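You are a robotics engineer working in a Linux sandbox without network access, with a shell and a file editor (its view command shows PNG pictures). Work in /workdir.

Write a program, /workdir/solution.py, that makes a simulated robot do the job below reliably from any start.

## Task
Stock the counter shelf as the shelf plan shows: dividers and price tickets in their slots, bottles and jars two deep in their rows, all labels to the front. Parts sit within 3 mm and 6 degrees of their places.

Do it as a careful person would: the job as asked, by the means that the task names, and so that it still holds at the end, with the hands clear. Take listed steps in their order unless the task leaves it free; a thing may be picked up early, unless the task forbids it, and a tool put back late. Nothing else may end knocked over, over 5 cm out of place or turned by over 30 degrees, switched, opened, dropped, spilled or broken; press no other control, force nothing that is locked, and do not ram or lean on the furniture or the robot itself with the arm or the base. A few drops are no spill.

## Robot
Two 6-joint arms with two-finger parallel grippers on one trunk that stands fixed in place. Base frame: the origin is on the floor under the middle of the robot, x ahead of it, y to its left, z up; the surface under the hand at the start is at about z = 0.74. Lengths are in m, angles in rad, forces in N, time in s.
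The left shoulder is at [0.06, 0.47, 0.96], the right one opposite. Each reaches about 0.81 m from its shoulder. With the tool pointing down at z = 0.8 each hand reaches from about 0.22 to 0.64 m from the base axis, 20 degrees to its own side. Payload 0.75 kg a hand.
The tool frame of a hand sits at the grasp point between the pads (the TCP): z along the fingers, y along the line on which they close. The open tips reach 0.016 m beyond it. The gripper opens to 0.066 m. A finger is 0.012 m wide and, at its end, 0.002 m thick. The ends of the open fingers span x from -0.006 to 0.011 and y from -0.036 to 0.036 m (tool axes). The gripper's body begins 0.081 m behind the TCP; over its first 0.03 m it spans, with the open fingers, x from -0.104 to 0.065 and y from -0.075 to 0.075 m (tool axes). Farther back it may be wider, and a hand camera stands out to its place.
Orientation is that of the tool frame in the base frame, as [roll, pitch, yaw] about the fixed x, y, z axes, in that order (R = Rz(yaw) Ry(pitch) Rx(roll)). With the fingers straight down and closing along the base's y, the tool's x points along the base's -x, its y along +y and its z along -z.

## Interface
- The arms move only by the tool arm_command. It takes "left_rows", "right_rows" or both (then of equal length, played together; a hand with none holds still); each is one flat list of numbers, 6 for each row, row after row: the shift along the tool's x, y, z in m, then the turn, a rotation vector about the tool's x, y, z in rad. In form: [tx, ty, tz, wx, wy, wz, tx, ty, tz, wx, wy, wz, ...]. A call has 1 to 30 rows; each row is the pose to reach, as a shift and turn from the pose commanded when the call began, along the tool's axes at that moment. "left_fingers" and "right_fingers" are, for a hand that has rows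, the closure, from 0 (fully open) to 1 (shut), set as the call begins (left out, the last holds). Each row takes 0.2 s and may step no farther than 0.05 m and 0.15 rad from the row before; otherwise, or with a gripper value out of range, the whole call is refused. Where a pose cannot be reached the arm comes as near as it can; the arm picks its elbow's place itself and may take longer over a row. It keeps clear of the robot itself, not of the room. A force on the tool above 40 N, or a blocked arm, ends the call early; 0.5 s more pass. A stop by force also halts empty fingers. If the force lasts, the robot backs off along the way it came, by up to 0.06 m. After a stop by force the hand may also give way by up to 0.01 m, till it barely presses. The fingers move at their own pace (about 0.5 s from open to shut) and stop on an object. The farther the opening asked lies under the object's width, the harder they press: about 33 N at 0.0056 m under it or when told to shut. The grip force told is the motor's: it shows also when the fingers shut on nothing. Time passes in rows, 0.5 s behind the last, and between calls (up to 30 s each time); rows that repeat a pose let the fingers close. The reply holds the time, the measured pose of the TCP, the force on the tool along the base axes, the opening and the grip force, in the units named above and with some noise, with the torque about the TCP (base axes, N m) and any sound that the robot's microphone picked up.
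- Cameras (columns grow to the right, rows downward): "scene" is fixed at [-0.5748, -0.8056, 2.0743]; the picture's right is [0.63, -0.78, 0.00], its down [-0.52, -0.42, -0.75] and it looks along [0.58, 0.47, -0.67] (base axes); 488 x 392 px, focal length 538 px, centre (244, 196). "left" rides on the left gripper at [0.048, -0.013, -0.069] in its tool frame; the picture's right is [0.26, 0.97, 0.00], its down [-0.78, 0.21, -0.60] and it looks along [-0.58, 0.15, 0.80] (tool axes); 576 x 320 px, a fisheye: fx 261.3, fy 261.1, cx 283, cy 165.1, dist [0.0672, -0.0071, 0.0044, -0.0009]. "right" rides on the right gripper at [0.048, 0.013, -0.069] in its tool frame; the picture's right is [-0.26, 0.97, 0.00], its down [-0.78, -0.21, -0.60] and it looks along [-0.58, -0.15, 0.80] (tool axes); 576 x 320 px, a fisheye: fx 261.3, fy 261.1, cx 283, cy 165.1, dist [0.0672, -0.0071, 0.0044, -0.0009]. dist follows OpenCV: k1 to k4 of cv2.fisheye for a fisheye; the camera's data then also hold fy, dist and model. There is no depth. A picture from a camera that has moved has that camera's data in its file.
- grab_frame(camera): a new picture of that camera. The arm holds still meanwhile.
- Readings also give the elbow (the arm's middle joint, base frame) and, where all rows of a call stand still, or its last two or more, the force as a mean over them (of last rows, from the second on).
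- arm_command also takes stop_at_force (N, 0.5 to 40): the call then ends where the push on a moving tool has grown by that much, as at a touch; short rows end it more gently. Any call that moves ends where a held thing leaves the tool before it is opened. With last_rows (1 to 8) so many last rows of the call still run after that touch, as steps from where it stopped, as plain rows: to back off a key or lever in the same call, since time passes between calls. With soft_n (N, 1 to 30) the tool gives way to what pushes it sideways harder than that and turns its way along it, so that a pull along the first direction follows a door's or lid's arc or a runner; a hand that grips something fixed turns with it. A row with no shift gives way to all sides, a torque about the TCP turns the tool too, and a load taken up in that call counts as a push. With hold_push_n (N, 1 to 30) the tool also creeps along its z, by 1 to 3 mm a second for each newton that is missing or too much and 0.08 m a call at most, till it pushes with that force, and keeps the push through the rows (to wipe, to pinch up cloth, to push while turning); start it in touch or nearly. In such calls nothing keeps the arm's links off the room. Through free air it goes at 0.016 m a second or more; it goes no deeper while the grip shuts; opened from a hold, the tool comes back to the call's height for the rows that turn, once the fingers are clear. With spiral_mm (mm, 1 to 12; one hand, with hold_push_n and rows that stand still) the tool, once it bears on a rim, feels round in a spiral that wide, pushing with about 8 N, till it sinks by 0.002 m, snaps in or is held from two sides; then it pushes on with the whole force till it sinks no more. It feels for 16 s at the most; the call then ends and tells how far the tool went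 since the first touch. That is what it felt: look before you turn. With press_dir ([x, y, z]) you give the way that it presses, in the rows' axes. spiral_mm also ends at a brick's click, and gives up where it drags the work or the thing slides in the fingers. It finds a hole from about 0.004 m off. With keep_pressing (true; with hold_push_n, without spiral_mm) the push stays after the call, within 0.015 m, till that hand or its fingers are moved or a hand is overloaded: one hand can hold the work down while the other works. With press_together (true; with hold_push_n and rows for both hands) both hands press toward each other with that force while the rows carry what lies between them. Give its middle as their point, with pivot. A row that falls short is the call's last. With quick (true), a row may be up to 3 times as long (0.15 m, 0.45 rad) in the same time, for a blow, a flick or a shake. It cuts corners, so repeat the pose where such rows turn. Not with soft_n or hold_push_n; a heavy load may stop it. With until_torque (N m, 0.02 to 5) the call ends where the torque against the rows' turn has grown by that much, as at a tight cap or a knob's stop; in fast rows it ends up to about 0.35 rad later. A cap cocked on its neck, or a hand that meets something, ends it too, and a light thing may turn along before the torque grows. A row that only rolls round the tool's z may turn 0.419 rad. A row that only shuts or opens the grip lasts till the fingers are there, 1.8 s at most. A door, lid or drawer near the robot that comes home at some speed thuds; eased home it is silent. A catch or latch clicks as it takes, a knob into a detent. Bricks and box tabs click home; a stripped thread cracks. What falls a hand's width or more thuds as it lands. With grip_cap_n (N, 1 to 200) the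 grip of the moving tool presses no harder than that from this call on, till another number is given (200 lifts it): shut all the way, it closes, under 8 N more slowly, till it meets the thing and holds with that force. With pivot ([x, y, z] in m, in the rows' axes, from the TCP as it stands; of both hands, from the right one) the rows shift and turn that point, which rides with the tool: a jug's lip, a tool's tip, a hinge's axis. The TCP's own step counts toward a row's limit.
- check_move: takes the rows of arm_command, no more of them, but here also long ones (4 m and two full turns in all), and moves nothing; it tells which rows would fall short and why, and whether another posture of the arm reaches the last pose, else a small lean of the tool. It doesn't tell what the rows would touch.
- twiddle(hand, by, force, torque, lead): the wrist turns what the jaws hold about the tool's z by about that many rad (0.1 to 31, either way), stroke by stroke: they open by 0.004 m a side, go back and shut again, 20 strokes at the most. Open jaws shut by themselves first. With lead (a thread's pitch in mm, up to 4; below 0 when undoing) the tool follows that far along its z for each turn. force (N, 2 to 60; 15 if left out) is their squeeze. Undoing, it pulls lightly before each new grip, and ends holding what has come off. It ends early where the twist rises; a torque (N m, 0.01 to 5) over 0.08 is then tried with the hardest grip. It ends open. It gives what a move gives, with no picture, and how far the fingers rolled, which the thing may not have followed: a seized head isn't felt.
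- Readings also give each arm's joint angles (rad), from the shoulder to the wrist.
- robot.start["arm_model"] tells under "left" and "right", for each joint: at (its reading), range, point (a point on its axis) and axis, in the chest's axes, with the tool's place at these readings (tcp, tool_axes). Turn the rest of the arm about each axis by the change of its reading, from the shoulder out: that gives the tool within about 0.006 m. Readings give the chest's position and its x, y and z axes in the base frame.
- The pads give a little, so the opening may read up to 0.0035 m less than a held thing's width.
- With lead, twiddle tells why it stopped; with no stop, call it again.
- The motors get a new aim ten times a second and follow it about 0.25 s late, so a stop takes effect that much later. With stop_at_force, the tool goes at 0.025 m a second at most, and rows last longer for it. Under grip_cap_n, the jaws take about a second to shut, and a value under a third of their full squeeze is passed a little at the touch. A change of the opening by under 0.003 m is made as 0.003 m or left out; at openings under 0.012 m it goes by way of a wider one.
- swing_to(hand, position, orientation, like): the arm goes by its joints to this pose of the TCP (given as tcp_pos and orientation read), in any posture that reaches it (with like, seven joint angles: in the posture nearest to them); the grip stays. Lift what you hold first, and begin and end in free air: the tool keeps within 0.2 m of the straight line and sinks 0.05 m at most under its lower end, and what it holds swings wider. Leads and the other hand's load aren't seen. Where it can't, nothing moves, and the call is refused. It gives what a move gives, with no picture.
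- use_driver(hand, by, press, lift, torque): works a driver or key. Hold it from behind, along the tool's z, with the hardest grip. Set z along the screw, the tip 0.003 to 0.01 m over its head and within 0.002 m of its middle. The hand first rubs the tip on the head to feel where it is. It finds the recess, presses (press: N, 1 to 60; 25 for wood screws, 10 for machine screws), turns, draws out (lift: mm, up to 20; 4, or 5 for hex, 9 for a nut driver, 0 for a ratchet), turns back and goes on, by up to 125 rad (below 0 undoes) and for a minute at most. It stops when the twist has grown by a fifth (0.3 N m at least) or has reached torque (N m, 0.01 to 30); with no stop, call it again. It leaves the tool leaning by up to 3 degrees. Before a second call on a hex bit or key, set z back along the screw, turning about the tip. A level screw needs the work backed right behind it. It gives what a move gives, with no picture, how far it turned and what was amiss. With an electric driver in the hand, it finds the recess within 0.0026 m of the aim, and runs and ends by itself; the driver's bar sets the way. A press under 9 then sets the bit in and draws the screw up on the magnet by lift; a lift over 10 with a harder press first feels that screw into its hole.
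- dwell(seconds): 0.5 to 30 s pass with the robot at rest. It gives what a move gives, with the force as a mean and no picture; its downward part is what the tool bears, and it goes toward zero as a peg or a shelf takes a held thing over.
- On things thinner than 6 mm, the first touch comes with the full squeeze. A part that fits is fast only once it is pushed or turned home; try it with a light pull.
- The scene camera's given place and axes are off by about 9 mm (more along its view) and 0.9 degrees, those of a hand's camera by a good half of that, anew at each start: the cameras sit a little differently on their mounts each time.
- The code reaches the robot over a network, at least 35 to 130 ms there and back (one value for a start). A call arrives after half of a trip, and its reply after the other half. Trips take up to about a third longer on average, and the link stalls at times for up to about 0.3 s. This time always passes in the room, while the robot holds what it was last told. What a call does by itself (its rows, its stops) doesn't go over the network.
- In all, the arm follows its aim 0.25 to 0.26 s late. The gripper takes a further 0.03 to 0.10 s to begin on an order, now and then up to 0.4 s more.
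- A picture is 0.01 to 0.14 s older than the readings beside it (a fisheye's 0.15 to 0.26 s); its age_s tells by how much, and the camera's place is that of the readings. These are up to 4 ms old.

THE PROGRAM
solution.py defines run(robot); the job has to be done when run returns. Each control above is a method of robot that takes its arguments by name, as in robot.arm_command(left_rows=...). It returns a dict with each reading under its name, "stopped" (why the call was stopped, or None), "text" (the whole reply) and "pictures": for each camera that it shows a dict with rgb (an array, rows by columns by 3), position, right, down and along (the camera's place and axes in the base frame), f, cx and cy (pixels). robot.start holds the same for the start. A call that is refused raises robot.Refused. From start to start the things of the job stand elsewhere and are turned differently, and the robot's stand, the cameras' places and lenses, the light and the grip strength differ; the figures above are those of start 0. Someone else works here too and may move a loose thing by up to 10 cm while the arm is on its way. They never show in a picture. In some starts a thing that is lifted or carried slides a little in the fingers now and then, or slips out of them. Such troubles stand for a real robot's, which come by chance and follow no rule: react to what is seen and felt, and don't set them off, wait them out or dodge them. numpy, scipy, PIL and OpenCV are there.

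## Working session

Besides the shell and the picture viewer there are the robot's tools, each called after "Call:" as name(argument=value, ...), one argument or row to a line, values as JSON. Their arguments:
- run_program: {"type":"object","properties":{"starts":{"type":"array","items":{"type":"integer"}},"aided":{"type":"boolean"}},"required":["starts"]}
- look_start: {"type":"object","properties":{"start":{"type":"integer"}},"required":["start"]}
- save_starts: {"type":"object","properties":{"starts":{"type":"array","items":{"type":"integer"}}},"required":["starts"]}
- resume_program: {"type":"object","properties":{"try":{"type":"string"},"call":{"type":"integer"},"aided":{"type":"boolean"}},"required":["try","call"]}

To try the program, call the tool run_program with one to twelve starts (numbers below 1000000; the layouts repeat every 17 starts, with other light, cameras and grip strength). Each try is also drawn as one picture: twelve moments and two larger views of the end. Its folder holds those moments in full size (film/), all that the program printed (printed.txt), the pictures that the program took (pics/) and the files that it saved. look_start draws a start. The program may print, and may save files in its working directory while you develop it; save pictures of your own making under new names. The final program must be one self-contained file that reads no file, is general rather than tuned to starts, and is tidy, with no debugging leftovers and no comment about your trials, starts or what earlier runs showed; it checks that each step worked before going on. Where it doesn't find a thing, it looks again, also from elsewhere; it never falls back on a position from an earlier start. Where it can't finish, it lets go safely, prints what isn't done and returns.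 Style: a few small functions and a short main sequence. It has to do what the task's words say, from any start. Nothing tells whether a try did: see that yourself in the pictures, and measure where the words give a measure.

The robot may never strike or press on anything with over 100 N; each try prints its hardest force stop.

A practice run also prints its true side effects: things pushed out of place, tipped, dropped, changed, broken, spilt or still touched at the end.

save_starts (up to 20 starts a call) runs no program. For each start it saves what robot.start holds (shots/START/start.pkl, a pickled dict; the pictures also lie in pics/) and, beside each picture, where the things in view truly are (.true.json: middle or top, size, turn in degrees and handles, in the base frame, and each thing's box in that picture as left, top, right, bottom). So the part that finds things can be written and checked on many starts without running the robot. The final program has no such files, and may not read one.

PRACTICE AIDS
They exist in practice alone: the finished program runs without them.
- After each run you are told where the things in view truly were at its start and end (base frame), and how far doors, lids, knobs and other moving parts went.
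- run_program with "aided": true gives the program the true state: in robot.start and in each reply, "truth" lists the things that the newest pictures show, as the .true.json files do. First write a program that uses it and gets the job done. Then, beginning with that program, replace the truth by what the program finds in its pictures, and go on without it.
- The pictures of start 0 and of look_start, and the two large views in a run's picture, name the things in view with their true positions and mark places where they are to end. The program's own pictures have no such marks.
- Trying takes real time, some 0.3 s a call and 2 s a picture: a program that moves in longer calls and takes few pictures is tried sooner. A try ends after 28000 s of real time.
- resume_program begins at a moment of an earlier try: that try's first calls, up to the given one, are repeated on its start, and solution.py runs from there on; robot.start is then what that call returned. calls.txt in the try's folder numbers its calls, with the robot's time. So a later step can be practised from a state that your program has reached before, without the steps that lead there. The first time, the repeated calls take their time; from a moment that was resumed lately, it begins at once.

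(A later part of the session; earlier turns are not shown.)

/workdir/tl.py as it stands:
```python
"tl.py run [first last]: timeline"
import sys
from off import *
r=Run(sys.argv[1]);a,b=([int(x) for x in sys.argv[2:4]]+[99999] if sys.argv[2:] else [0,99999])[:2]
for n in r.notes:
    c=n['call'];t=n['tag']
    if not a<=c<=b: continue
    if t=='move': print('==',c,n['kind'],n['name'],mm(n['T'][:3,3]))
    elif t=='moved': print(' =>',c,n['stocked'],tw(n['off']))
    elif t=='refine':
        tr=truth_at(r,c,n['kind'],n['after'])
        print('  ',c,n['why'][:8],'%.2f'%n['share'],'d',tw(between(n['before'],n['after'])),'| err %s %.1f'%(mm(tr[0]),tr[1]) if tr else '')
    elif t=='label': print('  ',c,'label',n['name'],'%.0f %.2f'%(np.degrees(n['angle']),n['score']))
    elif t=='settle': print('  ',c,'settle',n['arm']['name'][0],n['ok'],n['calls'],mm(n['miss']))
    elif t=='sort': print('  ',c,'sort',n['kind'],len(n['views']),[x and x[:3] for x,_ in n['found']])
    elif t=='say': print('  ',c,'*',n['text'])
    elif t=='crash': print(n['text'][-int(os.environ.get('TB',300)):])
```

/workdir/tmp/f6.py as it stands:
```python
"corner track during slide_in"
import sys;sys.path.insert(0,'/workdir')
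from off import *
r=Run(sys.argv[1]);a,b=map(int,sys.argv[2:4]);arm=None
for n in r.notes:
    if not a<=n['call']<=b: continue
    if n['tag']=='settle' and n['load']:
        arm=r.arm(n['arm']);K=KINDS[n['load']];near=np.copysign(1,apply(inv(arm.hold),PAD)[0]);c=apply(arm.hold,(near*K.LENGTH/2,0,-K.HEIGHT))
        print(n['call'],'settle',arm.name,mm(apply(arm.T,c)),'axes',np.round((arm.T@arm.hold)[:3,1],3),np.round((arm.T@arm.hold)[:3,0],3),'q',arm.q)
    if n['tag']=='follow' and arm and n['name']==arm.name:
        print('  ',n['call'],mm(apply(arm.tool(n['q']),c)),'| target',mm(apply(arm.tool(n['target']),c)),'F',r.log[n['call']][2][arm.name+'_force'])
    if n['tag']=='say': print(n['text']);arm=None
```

View /workdir/tmp/a.png

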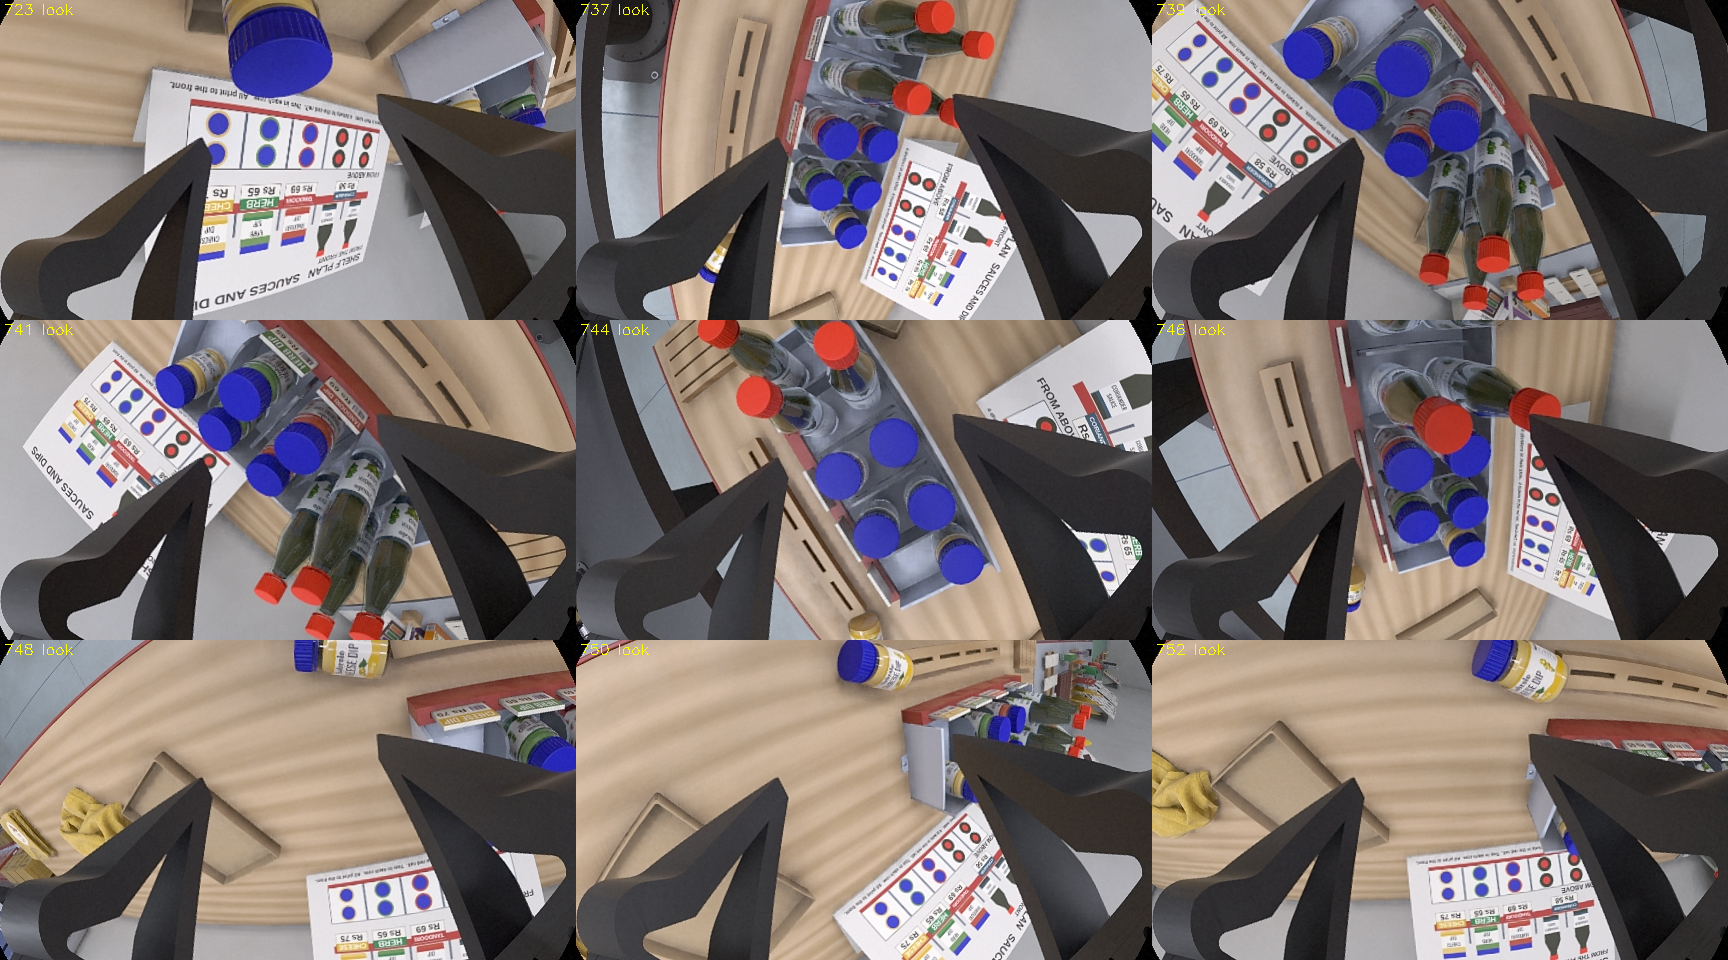

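```bash
cd /workdir && export OMP_NUM_THREADS=1 OPENBLAS_NUM_THREADS=1
python3 tl.py 033_start232 60 330 | cut -c1-140 | grep -v "settle . True"; python3 tmp/f6.py 033_start232 165 218 | cut -c1-150
```

```text
   61 sort Bottle 1 ['cor', 'cor', 'cor', 'cor']
   63 sort Bottle 2 ['cor', 'cor', 'cor', 'cor']
   65 sort Bottle 3 ['cor', 'cor', 'cor', 'cor']
   68 sort Jar 1 ['tan', 'her', 'che', 'tan', 'che', 'her']
   70 sort Jar 2 ['her', 'che', 'her', 'tan', 'tan', 'che']
   72 sort Jar 3 ['tan', 'her', 'her', 'che', 'tan', 'che']
== 72 Divider None 7.7 303.2 808.8
   72 * pick l tilt 25 heading -2 cam under
   76 take 0.60 d 0.3 -3.2 0.0/0.5 -0.0 1.9 | err -1.1 -3.0 -1.2 2.2
   83 inspect 0.56 d 1.9 0.0 -4.0/0.0 0.1 0.0 | err -0.1 0.7 -5.1 0.1
   95 * slide l True 12
   96 insert 0.74 d -1.9 0.0 5.9/-0.0 -7.3 -0.0 | err 0.2 0.2 0.4 -0.3
   101 inspect 0.78 d -1.1 0.0 -4.7/0.0 0.0 0.0 | err -0.0 0.3 0.5 -0.1
 => 101 False -0.8 0.4 34.5/-0.2 -0.0 -0.1
   101 * TROUBLE an arm does not reach that far @move_plate>insert>slide_in>line>paced>reached
== 103 Divider None 88.8 120.8 858.9
   108 inspect 0.54 d 0.4 -0.0 -4.4/-0.0 1.1 0.0 | err 0.4 -0.4 -2.0 -0.2
   123 inspect 0.86 d 0.2 0.0 3.7/0.0 -0.6 -0.0 | err -0.1 -1.0 0.8 0.0
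   139 inspect 0.87 d -0.7 0.0 1.3/0.0 -0.5 0.0 | err -0.9 0.6 0.3 0.0
   148 * slide l True 9
   149 insert 0.91 d 0.8 0.0 0.2/-0.0 1.7 -0.0 | err -0.2 -0.3 0.7 -0.3
   152 insert 0.86 d 0.1 0.0 0.5/-0.0 0.6 0.0 | err -0.4 -0.3 1.2 -0.3
 => 152 True 0.8 -0.3 1.2/0.1 1.9 -0.3
== 152 Divider None 8.4 417.5 809.2
   152 * pick l tilt 25 heading -2 cam under
   157 take 0.87 d 1.5 -4.0 0.5/0.5 -0.0 1.3 | err 0.8 -0.4 -0.3 -0.5
   166 inspect 0.80 d -2.6 0.0 0.6/0.0 0.2 0.0 | err -0.0 -0.1 0.9 0.2
   171 settle l False 4 -1.0 0.9 -2.8
   179 * slide l False 13
   184 inspect 0.74 d -2.0 -0.0 3.6/0.0 -4.7 0.0 | err -0.3 0.0 1.9 -0.0
   198 * slide l False 14
   203 inspect 0.48 d 0.0 0.0 -5.9/-0.0 -0.2 -0.0 | err -0.5 -0.3 -7.8 -0.1
   208 settle l False 4 0.5 1.4 -2.4
   215 * slide l True 12
   216 insert 0.78 d -1.4 -0.0 7.4/0.0 -4.4 0.0 | err -0.6 -0.0 -0.1 -0.1
 => 217 False -2.2 -76.4 49.5/-0.2 -5.3 0.0
   217 * TROUBLE the divider does not go into its slot @move_plate>insert
== 219 Divider None 88.1 43.8 870.9
   224 inspect 0.46 d 1.3 0.0 -1.3/0.0 0.4 -0.0 | err 0.9 -1.2 -0.4 -0.3
   238 inspect 0.55 d 0.6 0.0 1.3/-0.0 1.1 0.0 | err -0.1 -1.6 1.4 0.2
   254 inspect 0.82 d -1.4 0.0 0.5/0.0 -1.0 0.0 | err -0.6 -0.6 0.2 0.1
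   259 settle l False 4 0.0 -1.0 0.5
   267 * slide l True 13
   268 insert 0.83 d 0.1 0.0 0.0/-0.0 0.1 -0.0 | err -0.2 -0.7 0.6 -0.1
   271 insert 0.86 d 0.4 0.4 -0.2/0.0 0.4 0.2 | err 0.0 -0.3 0.5 0.0
 => 271 True 0.2 -0.4 0.5/0.2 0.0 0.0
== 271 Divider None 8.6 341.2 808.9
   271 * pick l tilt 20 heading -2 cam under
   276 take 0.70 d 0.8 -3.5 0.6/0.1 0.0 1.5 | err -0.7 -0.4 -0.5 -0.2
   285 inspect 0.44 d 0.0 -0.0 0.0/-0.0 0.0 -0.0 | err 1.0 -1.9 1.2 -0.5
 => 285 False 291.7 147.0 127.2/-0.2 0.0 89.5
   285 * TROUBLE the divider is not seen where it should be @move_plate>hand_over>inspect>refine>best_pose
== 287 Divider None -202.1 -27.2 946.2
   291 inspect 0.45 d -1.2 0.0 -1.8/-0.0 0.2 0.0 | err 0.4 -0.9 0.3 -0.6
   309 inspect 0.89 d 0.4 0.0 0.3/-0.0 -0.2 -0.0 | err 0.3 -0.7 0.5 -0.1
   320 * slide r True 11
   321 insert 0.69 d -0.1 0.0 2.5/0.0 0.2 -0.0 | err -0.5 -0.5 1.3 0.3
   324 insert 0.53 d -0.2 0.5 -2.6/0.1 -0.4 -0.2 | err -0.5 -0.0 0.7 0.1
 => 324 True 0.5 -0.2 0.7/0.4 0.3 0.1
== 324 Divider None 9.0 379.4 808.8
   324 * pick l tilt 20 heading -2 cam under
   329 take 0.88 d -3.9 -3.8 0.6/0.6 0.0 1.4 | err -4.1 -0.2 -0.5 -0.3
171 settle left 31.2 40.3 770.2 axes [-0.002  1.     0.004] [0.996 0.002 0.09 ] q [ 0.7653  0.9993  0.7887 -0.4032  0.991   0.967 ]
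   172 31.2 40.3 770.1 | target 31.8 39.8 771.0 F [-2.6, 1.8, 1.2]
   173 31.5 40.0 768.4 | target 31.5 40.1 769.5 F [0.9, -1.6, 0.9]
   174 31.7 40.1 768.1 | target 31.2 40.4 768.0 F [1.4, -0.2, 1.2]
   175 30.5 40.9 765.7 | target 30.9 40.7 766.6 F [-6.9, 5.3, 0.1]
   176 28.4 40.9 757.3 | target 30.5 40.9 762.3 F [-3.8, 3.1, -0.2]
   177 27.4 41.3 761.6 | target 25.3 40.9 761.3 F [9.7, -7.6, -1.5]
   178 27.6 41.1 757.1 | target 25.8 40.9 755.8 F [-3.8, 5.6, 2.1]
   179 26.1 38.5 760.2 | target 26.8 40.9 752.0 F [-16.6, 11.0, 6.8]
slide l False 13
189 settle left 31.6 38.9 771.4 axes [-0.002  1.    -0.003] [0.996 0.002 0.093] q [ 0.746   1.0614  0.6373 -0.3017  1.1101  0.874 ]
   190 31.8 38.9 771.3 | target 31.8 39.8 771.0 F [-6.2, 4.0, 3.4]
   191 32.2 40.2 769.6 | target 31.5 40.1 769.5 F [-5.7, 4.1, -0.1]
   192 32.0 40.3 768.9 | target 31.2 40.4 768.0 F [-0.6, -0.2, 1.6]
   193 31.9 40.2 767.6 | target 30.8 40.7 766.6 F [-0.6, -0.3, 0.1]
   194 31.3 41.3 764.6 | target 30.5 41.0 765.1 F [-6.7, 5.3, 0.7]
   195 29.2 40.1 757.5 | target 31.3 41.3 762.3 F [1.0, -5.3, 8.0]
   196 26.7 41.2 762.6 | target 25.3 41.3 761.3 F [8.8, -9.4, -1.9]
   197 27.1 41.0 757.7 | target 25.8 41.3 755.8 F [0.0, -0.7, 0.8]
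   198 27.3 38.7 761.7 | target 26.8 41.3 752.0 F [-14.2, 8.5, 5.7]
slide l False 14
208 settle left 32.8 40.8 770.5 axes [-0.003  1.     0.006] [0.996 0.002 0.093] q [ 0.7452  1.0643  0.6135 -0.302   1.1378  0.864 ]
   209 33.2 40.6 769.6 | target 31.8 39.8 771.0 F [0.7, -0.3, 0.3]
   210 33.3 40.5 769.4 | target 31.5 40.1 769.5 F [0.7, -0.7, 0.8]
   211 31.3 41.0 763.6 | target 31.2 40.4 768.0 F [3.1, -3.9, 1.5]
   212 30.4 40.9 757.0 | target 31.3 41.0 762.3 F [2.7, -4.6, 0.1]
   213 26.8 40.9 762.4 | target 25.3 41.0 761.3 F [8.5, -7.7, -1.2]
   214 26.5 41.0 756.9 | target 25.8 41.0 755.8 F [-1.8, 1.3, 1.4]
   215 30.0 39.9 756.4 | target 26.8 41.0 752.0 F [-3.3, 1.9, 2.7]
slide l True 12
TROUBLE the divider does not go into its slot @move_plate>insert
```

```bash
cd /workdir && ls && wc -l src/*.py
```

```text
build.py
cam.py
dev
ex1.py
ex2.py
ex3.py
kin.py
lib.py
mlib.py
mont.py
off.py
ov.py
pics
plot.py
runs
shots
solution.py
src
start0
tl.py
tmp
vis.py
   197 src/a_geometry.py
   113 src/b_view.py
   345 src/c_arm.py
   193 src/d_shelf.py
   195 src/e_things.py
    42 src/f_aLabels.py
   141 src/f_containers.py
   141 src/g_scene.py
   149 src/h_plan.py
   220 src/i_moves.py
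   164 src/j_main.py
  1900 total
```

```bash
cd /workdir && cat src/g_scene.py src/j_main.py
```

```text
# ---------------------------------------------------------------- the scene

FIXTURES = SHELF + [block((-.3, -.8, .7), (.6, .8, FLOOR)), block((.25, -.8, .7), (.6, .15, 1.02))]
UNDERFOOT = SHELF + [block((-.3, -.8, .7), (.6, .8, .759)), block((0, -OUTER, .7), (DEPTH, OUTER, FLOOR))]


def on_shelf(T):
    return -.012 < T[0, 3] < DEPTH + .02 and abs(T[1, 3]) < OUTER + .012


def may_stand(kind, T):
    """Whether a thing at this height can be there: raised on the shelf, or else not far from its supply."""
    if T[2, 3] > kind.STORED + .005:
        return on_shelf(T)
    return not on_shelf(T) and (abs(T[:3, 3] - kind.SOUGHT_AT) < np.array(kind.SPREAD) + .15).all()


class Scene:
    """The two arms and the goods that have been found."""

    def __init__(self, robot):
        self.arms, self.things, self.vacated = (Arm(robot, 'left'), Arm(robot, 'right')), [], {Bottle: [], Jar: []}
        self.arms[0].other, self.arms[1].other = self.arms[::-1]
        self.chance = np.random.default_rng(0)

    def nearest(self, point):
        return min(self.arms, key=lambda arm: np.linalg.norm(arm.shoulder - point))

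    def goods(self, but=None):
        """The room that the goods fill; what is lost counts where it was last."""
        return [solid for thing in self.things if thing is not but for solid in thing.solids()]

    def known(self, kind=Thing):
        return [thing for thing in self.things if isinstance(thing, kind) and not thing.lost]

    def holder(self, thing):
        return next((arm for arm in self.arms if arm.load is thing), None)

    def vacant(self, place, thing):
        return gap(np.array([(*place[:2, 3], FLOOR + .03)]), np.zeros(1), self.goods(thing)) > .012

    def stations(self, thing):
        """Where a container may be set down on its way: the shelf's free places and, if none is missing, where its like stood."""
        spots = [] if self.missing(type(thing)) else self.vacated[type(thing)]
        return [p for p in (*lattice(ROWS, sum(LANES.values(), ()), [thing.SHELVED]), *spots) if self.vacant(pose(p), thing)]

    def vacate(self, thing):
        spots = self.vacated[type(thing)]
        if not on_shelf(thing.T) and all(np.linalg.norm(p - thing.T[:3, 3]) > .02 for p in spots):
            spots.append(thing.T[:3, 3])

    def obstacles(self, arm, room=ELBOW_ROOM):
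        """All that the arm has to keep clear of."""
        return FIXTURES + self.goods(arm.load) + arm.other.solids(room=room)

    def anchored(self, view):
        """The view with its camera's place corrected by the shelf's edges, if enough of them show."""
        T, _, share = track_shelf(view, view.T, (5, 3, 2, 2), self.goods() + view.screens, (.0015,) * 3 + (.005,) * 3)
        if share > .6:
            view.T = T
        return view

    def prepare(self):
        """Lift both hands clear, and calibrate one arm after the other."""
        for arm in self.arms:
            arm.swing(arm.raised(arm.T, max(1.06 - arm.T[2, 3], 0)).clip(LIMITS[0] + .05, LIMITS[1] - .05))
        for arm in self.arms:
            arm.swing(arm.home())
        for arm in self.arms:
            calibrate(arm)
            self.park(arm, unsurveyed())

    def park(self, arm, solids=()):
        """Send an arm home, unless it is there; the other goes first if it stands in the way."""
        if abs(arm.home() - arm.target).max() > .2:
            if not arm.way_to(arm.home(), self.obstacles(arm) + [*solids]):
                home = arm.other.home(arm.other.T[:3, :3] if arm.other.load else None)
                arm.other.go(home, self.obstacles(arm.other) + [*solids])
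            arm.go(arm.home(), self.obstacles(arm) + [*solids])

    def sort_out(self, kind, views, count, middle, z):
        """Of all that looks like this kind in any of the views, the ones that hold up best in all of them."""
        found, out, known = {}, [], [solid for thing in self.known() for solid in thing.solids()]
        for view in views:
            for T in [T for T in kind.candidates(view, middle, .28, z) if may_stand(kind, T)][:12]:
                thing, fitted = kind(T), [other.T for other in found if found[other] > .65]
                if view.shows(T[None, :3, 3], UNDERFOOT + known)[0] and all(np.linalg.norm((T - other)[:3, 3]) > .006 for other in fitted):
                    thing.T, found[thing] = thing.track(views, UNDERFOOT + known, T, kind.STANDING, reaches=(6, 4, 3, 2))
        for thing in sorted(found, key=found.get, reverse=True):
            marks = thing.marks()
            if (len(out) < count and found[thing] > .5 and gap(marks, np.zeros(len(marks)), known + WALLS) > .002
                    and thing.identify(views, UNDERFOOT + known) and sum(other.name == thing.name for other in self.known(kind) + out) < kind.ALIKE):
                out.append(thing)
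                known += thing.solids()
        return out

    def lose(self, lost):
        """Give up on where a thing was taken to be; if that was in the supply, on its like there as well."""
        for thing in self.known(type(lost)):
            if thing is lost or not on_shelf(thing.T) and not on_shelf(lost.T):
                thing.lost, thing.stocked = True, False

    def missing(self, kind):
        return kind.COUNT - len(self.known(kind))

    def admit(self, thing):
        """Take in a thing that has been found, in place of the nearest of its kind that is lost. If it has moved far in the supply,
        its tray may have moved with it, and the spots that were free there are no longer known."""
        lost = {other: np.linalg.norm((other.T - thing.T)[:2, 3]) for other in self.things if other.lost and type(other) is type(thing)}
        if lost:
            self.things.remove(min(lost, key=lost.get))
            if min(lost.values()) > .03 and not on_shelf(thing.T):
                self.vacated[type(thing)] = []
        self.things.append(thing)

    def survey(self, kind, shelved, sides):
        """Find the missing things of this kind, in their supply or else on the shelf, from as many of these sides as it takes."""
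        middle, spread, z = ((DEPTH / 2, 0, kind.SHELVED), (.06, .16, 0), kind.SHELVED) if shelved else (kind.SOUGHT_AT, kind.SPREAD, kind.STORED)
        aimed_at, views, found = np.array(middle), [], []
        for toward in sides:
            arm = self.nearest(aimed_at + .1 * toward)
            self.park(arm.other, unsurveyed())
            marks = aimed_at + lattice(np.linspace(-1, 1, 5), np.linspace(-1, 1, 7), [0]) * spread
            if arm.face(marks, toward, .28, self.obstacles(arm) + unsurveyed()):
                views.append(arm.look())
                found = self.sort_out(kind, views, self.missing(kind), np.array(middle), z)
            if len(found) == self.missing(kind) and len(views) > 2:
                break
            if found:
                aimed_at = (aimed_at + 2 * np.mean([thing.T[:3, 3] for thing in found], 0)) / 3
        for thing in found:
            self.admit(thing)

    def search(self, kind):
        """Look for the missing things of this kind: where they were lost or belong, then elsewhere, then from new sides."""
        shelved = any(thing.lost and on_shelf(thing.T) for thing in self.things if isinstance(thing, kind))
        for where, shake in (shelved, 0), (not shelved, 0), (shelved, .3):
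            if self.missing(kind):
                self.survey(kind, where, self.chance.normal(kind.SEEN_FROM, shake))


# ---------------------------------------------------------------- the job

KINDS, ROUNDS, STEPS_PER_THING, PATIENCE = (Divider, Ticket, Bottle, Jar), 3, 7, 3


def next_place(scene, thing):
    for place in thing.places():
        if scene.vacant(place, thing):
            return place
    raise Trouble(f'no place is free for the {thing}')


def look_closely(scene, thing):
    """Fit a standing container and read its label, from as many sides as it takes."""
    arm = scene.nearest(thing.T[:3, 3])
    scene.park(arm.other)
    for toward in (-1, 0, .6), (-.7, -.7, .6), (-.7, .7, .6):
        if not thing.label_read and arm.face(thing.marks(), toward, .1 + thing.HEIGHT / 2, scene.obstacles(arm)):
            views = [arm.look()]
            refine(scene, thing, views)
            read_label(scene, thing, views)


def move_plate(scene, thing):
    """Bring a divider or a ticket into its slot. Tells whether it sits there."""
    thing.target = next_place(scene, thing)
    if scene.holder(thing) or thing.off(thing.target) > 1:
        arm, grasp, passes = plan_plate(scene, thing, thing.target)
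        if not arm.load:
            pick(scene, arm, thing, grasp)
        for left in reversed(range(passes)):
            hand_over(scene, scene.holder(thing), thing.target, left)
        insert(scene, scene.holder(thing), thing.target)
    return thing.off(thing.target) <= 1


def stands_right(scene, thing):
    """Whether a container stands well within what is allowed; less is asked for with each try at its place."""
    return thing.label_read and thing.off(next_place(scene, thing)) < min(.6 + .07 * thing.tries, .9)


def move_container(scene, thing):
    """Take a bottle or a jar one move toward its place. Tells whether it stands there as well as the arms can stand it."""
    if not scene.holder(thing):
        if not thing.label_read:
            look_closely(scene, thing)
        if stands_right(scene, thing):
            return True
        try:
            arm, grasp, thing.target = plan_container(scene, thing, next_place(scene, thing))
        except Trouble:
            if thing.label_read and thing.off(next_place(scene, thing)) < 2:
                return True
            raise
        scene.vacate(thing)
        pick(scene, arm, thing, grasp)
    set_down(scene, scene.holder(thing), thing.target)
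    thing.tries += thing.off(next_place(scene, thing)) < 2
    return stands_right(scene, thing)


def get_clear(scene, arm):
    """Bring a hand that may be in touch with something into free air. A hand that has lost its load opens."""
    if arm.load and not arm.holds(arm.load):
        arm.load = None
    if arm.load:
        arm.rise(max(arm.load.SHELVED + arm.load.LIFT - arm.load.T[2, 3], .015 * arm.stopped))
    elif arm.stopped or arm.clearance(arm.q, arm.opening, scene.goods()) < .008:
        arm.grip(min(arm.opening + .016, OPEN))
        arm.line(arm.drawn_in(backed_off(arm.tool(arm.target)), .604), .008)
    if arm.adrift:
        arm.steady()


def recover(scene, thing, give_up):
    """After a step that did not work: keep the thing in the hand, or else count it as lost, so that it is looked for again."""
    for arm in sorted(scene.arms, key=lambda arm: arm.load is not None):
        with suppress(Trouble):
            get_clear(scene, arm)
            if arm.load and give_up:
                put_away(scene, arm)
    for arm in scene.arms * 2:
        if not arm.load:
            with suppress(Trouble):
                get_clear(scene, arm)
                scene.park(arm)
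    if thing and not scene.holder(thing):
        scene.lose(thing)


def next_thing(scene, kind, failures):
    """What is in a hand, else what is on the shelf but not yet right, else the front one in the supply; another after failures."""
    waiting = sorted((thing for thing in scene.known(kind) if not thing.stocked), key=lambda thing: thing.T[0, 3] - on_shelf(thing.T))
    choice = [thing for thing in waiting if scene.holder(thing)] or waiting
    return choice[failures // 2 % len(choice)] if choice else None


def stock(scene, kind):
    """Bring the things of one kind to their places, trying again in other ways whatever does not work."""
    failures = 0
    for steps_left in reversed(range(kind.COUNT * STEPS_PER_THING)):
        thing = None
        try:
            if not any(arm.load for arm in scene.arms) and (failures or not next_thing(scene, kind, 0)):
                scene.search(kind)
            thing = next_thing(scene, kind, failures)
            if thing is None or failures > 2 * PATIENCE:
                return
            thing.failures = failures
            thing.stocked = move_plate(scene, thing) if isinstance(thing, Plate) else move_container(scene, thing)
            failures *= not thing.stocked
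        except Trouble as trouble:
            print(trouble)
            failures += 1
            recover(scene, thing, failures > PATIENCE or not steps_left)


def review(scene):
    """Look over the shelf from several sides; what is not well in its place has to be stocked again."""
    views = []
    for arm in scene.arms:
        scene.park(arm.other)
        marks = lattice((0, DEPTH / 2, DEPTH), np.linspace(-.06, .19, 6) * arm.side, (.82, .9))
        for toward in (-.7, 0, 1), (0, 0, 1), (-.3, .8 * arm.side, 1), (-1, -.5 * arm.side, .8):
            if arm.face(marks, toward, .24, scene.obstacles(arm)):
                views.append(scene.anchored(arm.look()))
    for thing in scene.known((Ticket, Container)):
        put = thing.T
        if thing.stocked and sum(len(thing.visible_edges(view, put, UNDERFOOT + scene.goods(thing))) for view in views) > 30:
            try:
                refine(scene, thing, views)
                if isinstance(thing, Container):
                    thing.label_read = thing.off(put) < 1.4
                    read_label(scene, thing, views)
                thing.stocked = min(map(thing.off, thing.places())) < .8
            except Trouble:
                scene.lose(thing)


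def shortfall(scene, kind):
    return kind.COUNT - sum(thing.stocked and min(map(thing.off, thing.places())) <= 1 for thing in scene.known(kind))


def run(robot):
    scene = Scene(robot)
    try:
        scene.prepare()
        for kind in KINDS:
            scene.search(kind)
        for rounds_left in reversed(range(ROUNDS)):
            for kind in KINDS:
                stock(scene, kind)
            if rounds_left:
                review(scene)
            if not any(shortfall(scene, kind) for kind in KINDS):
                break
        for arm in scene.arms:
            scene.park(arm)
    except Trouble as trouble:
        print(trouble)
        recover(scene, None, True)
    for kind in KINDS:
        if shortfall(scene, kind):
            print(f'Not done: {shortfall(scene, kind)} of the {kind.COUNT} {kind.__name__.lower()}s.')
```

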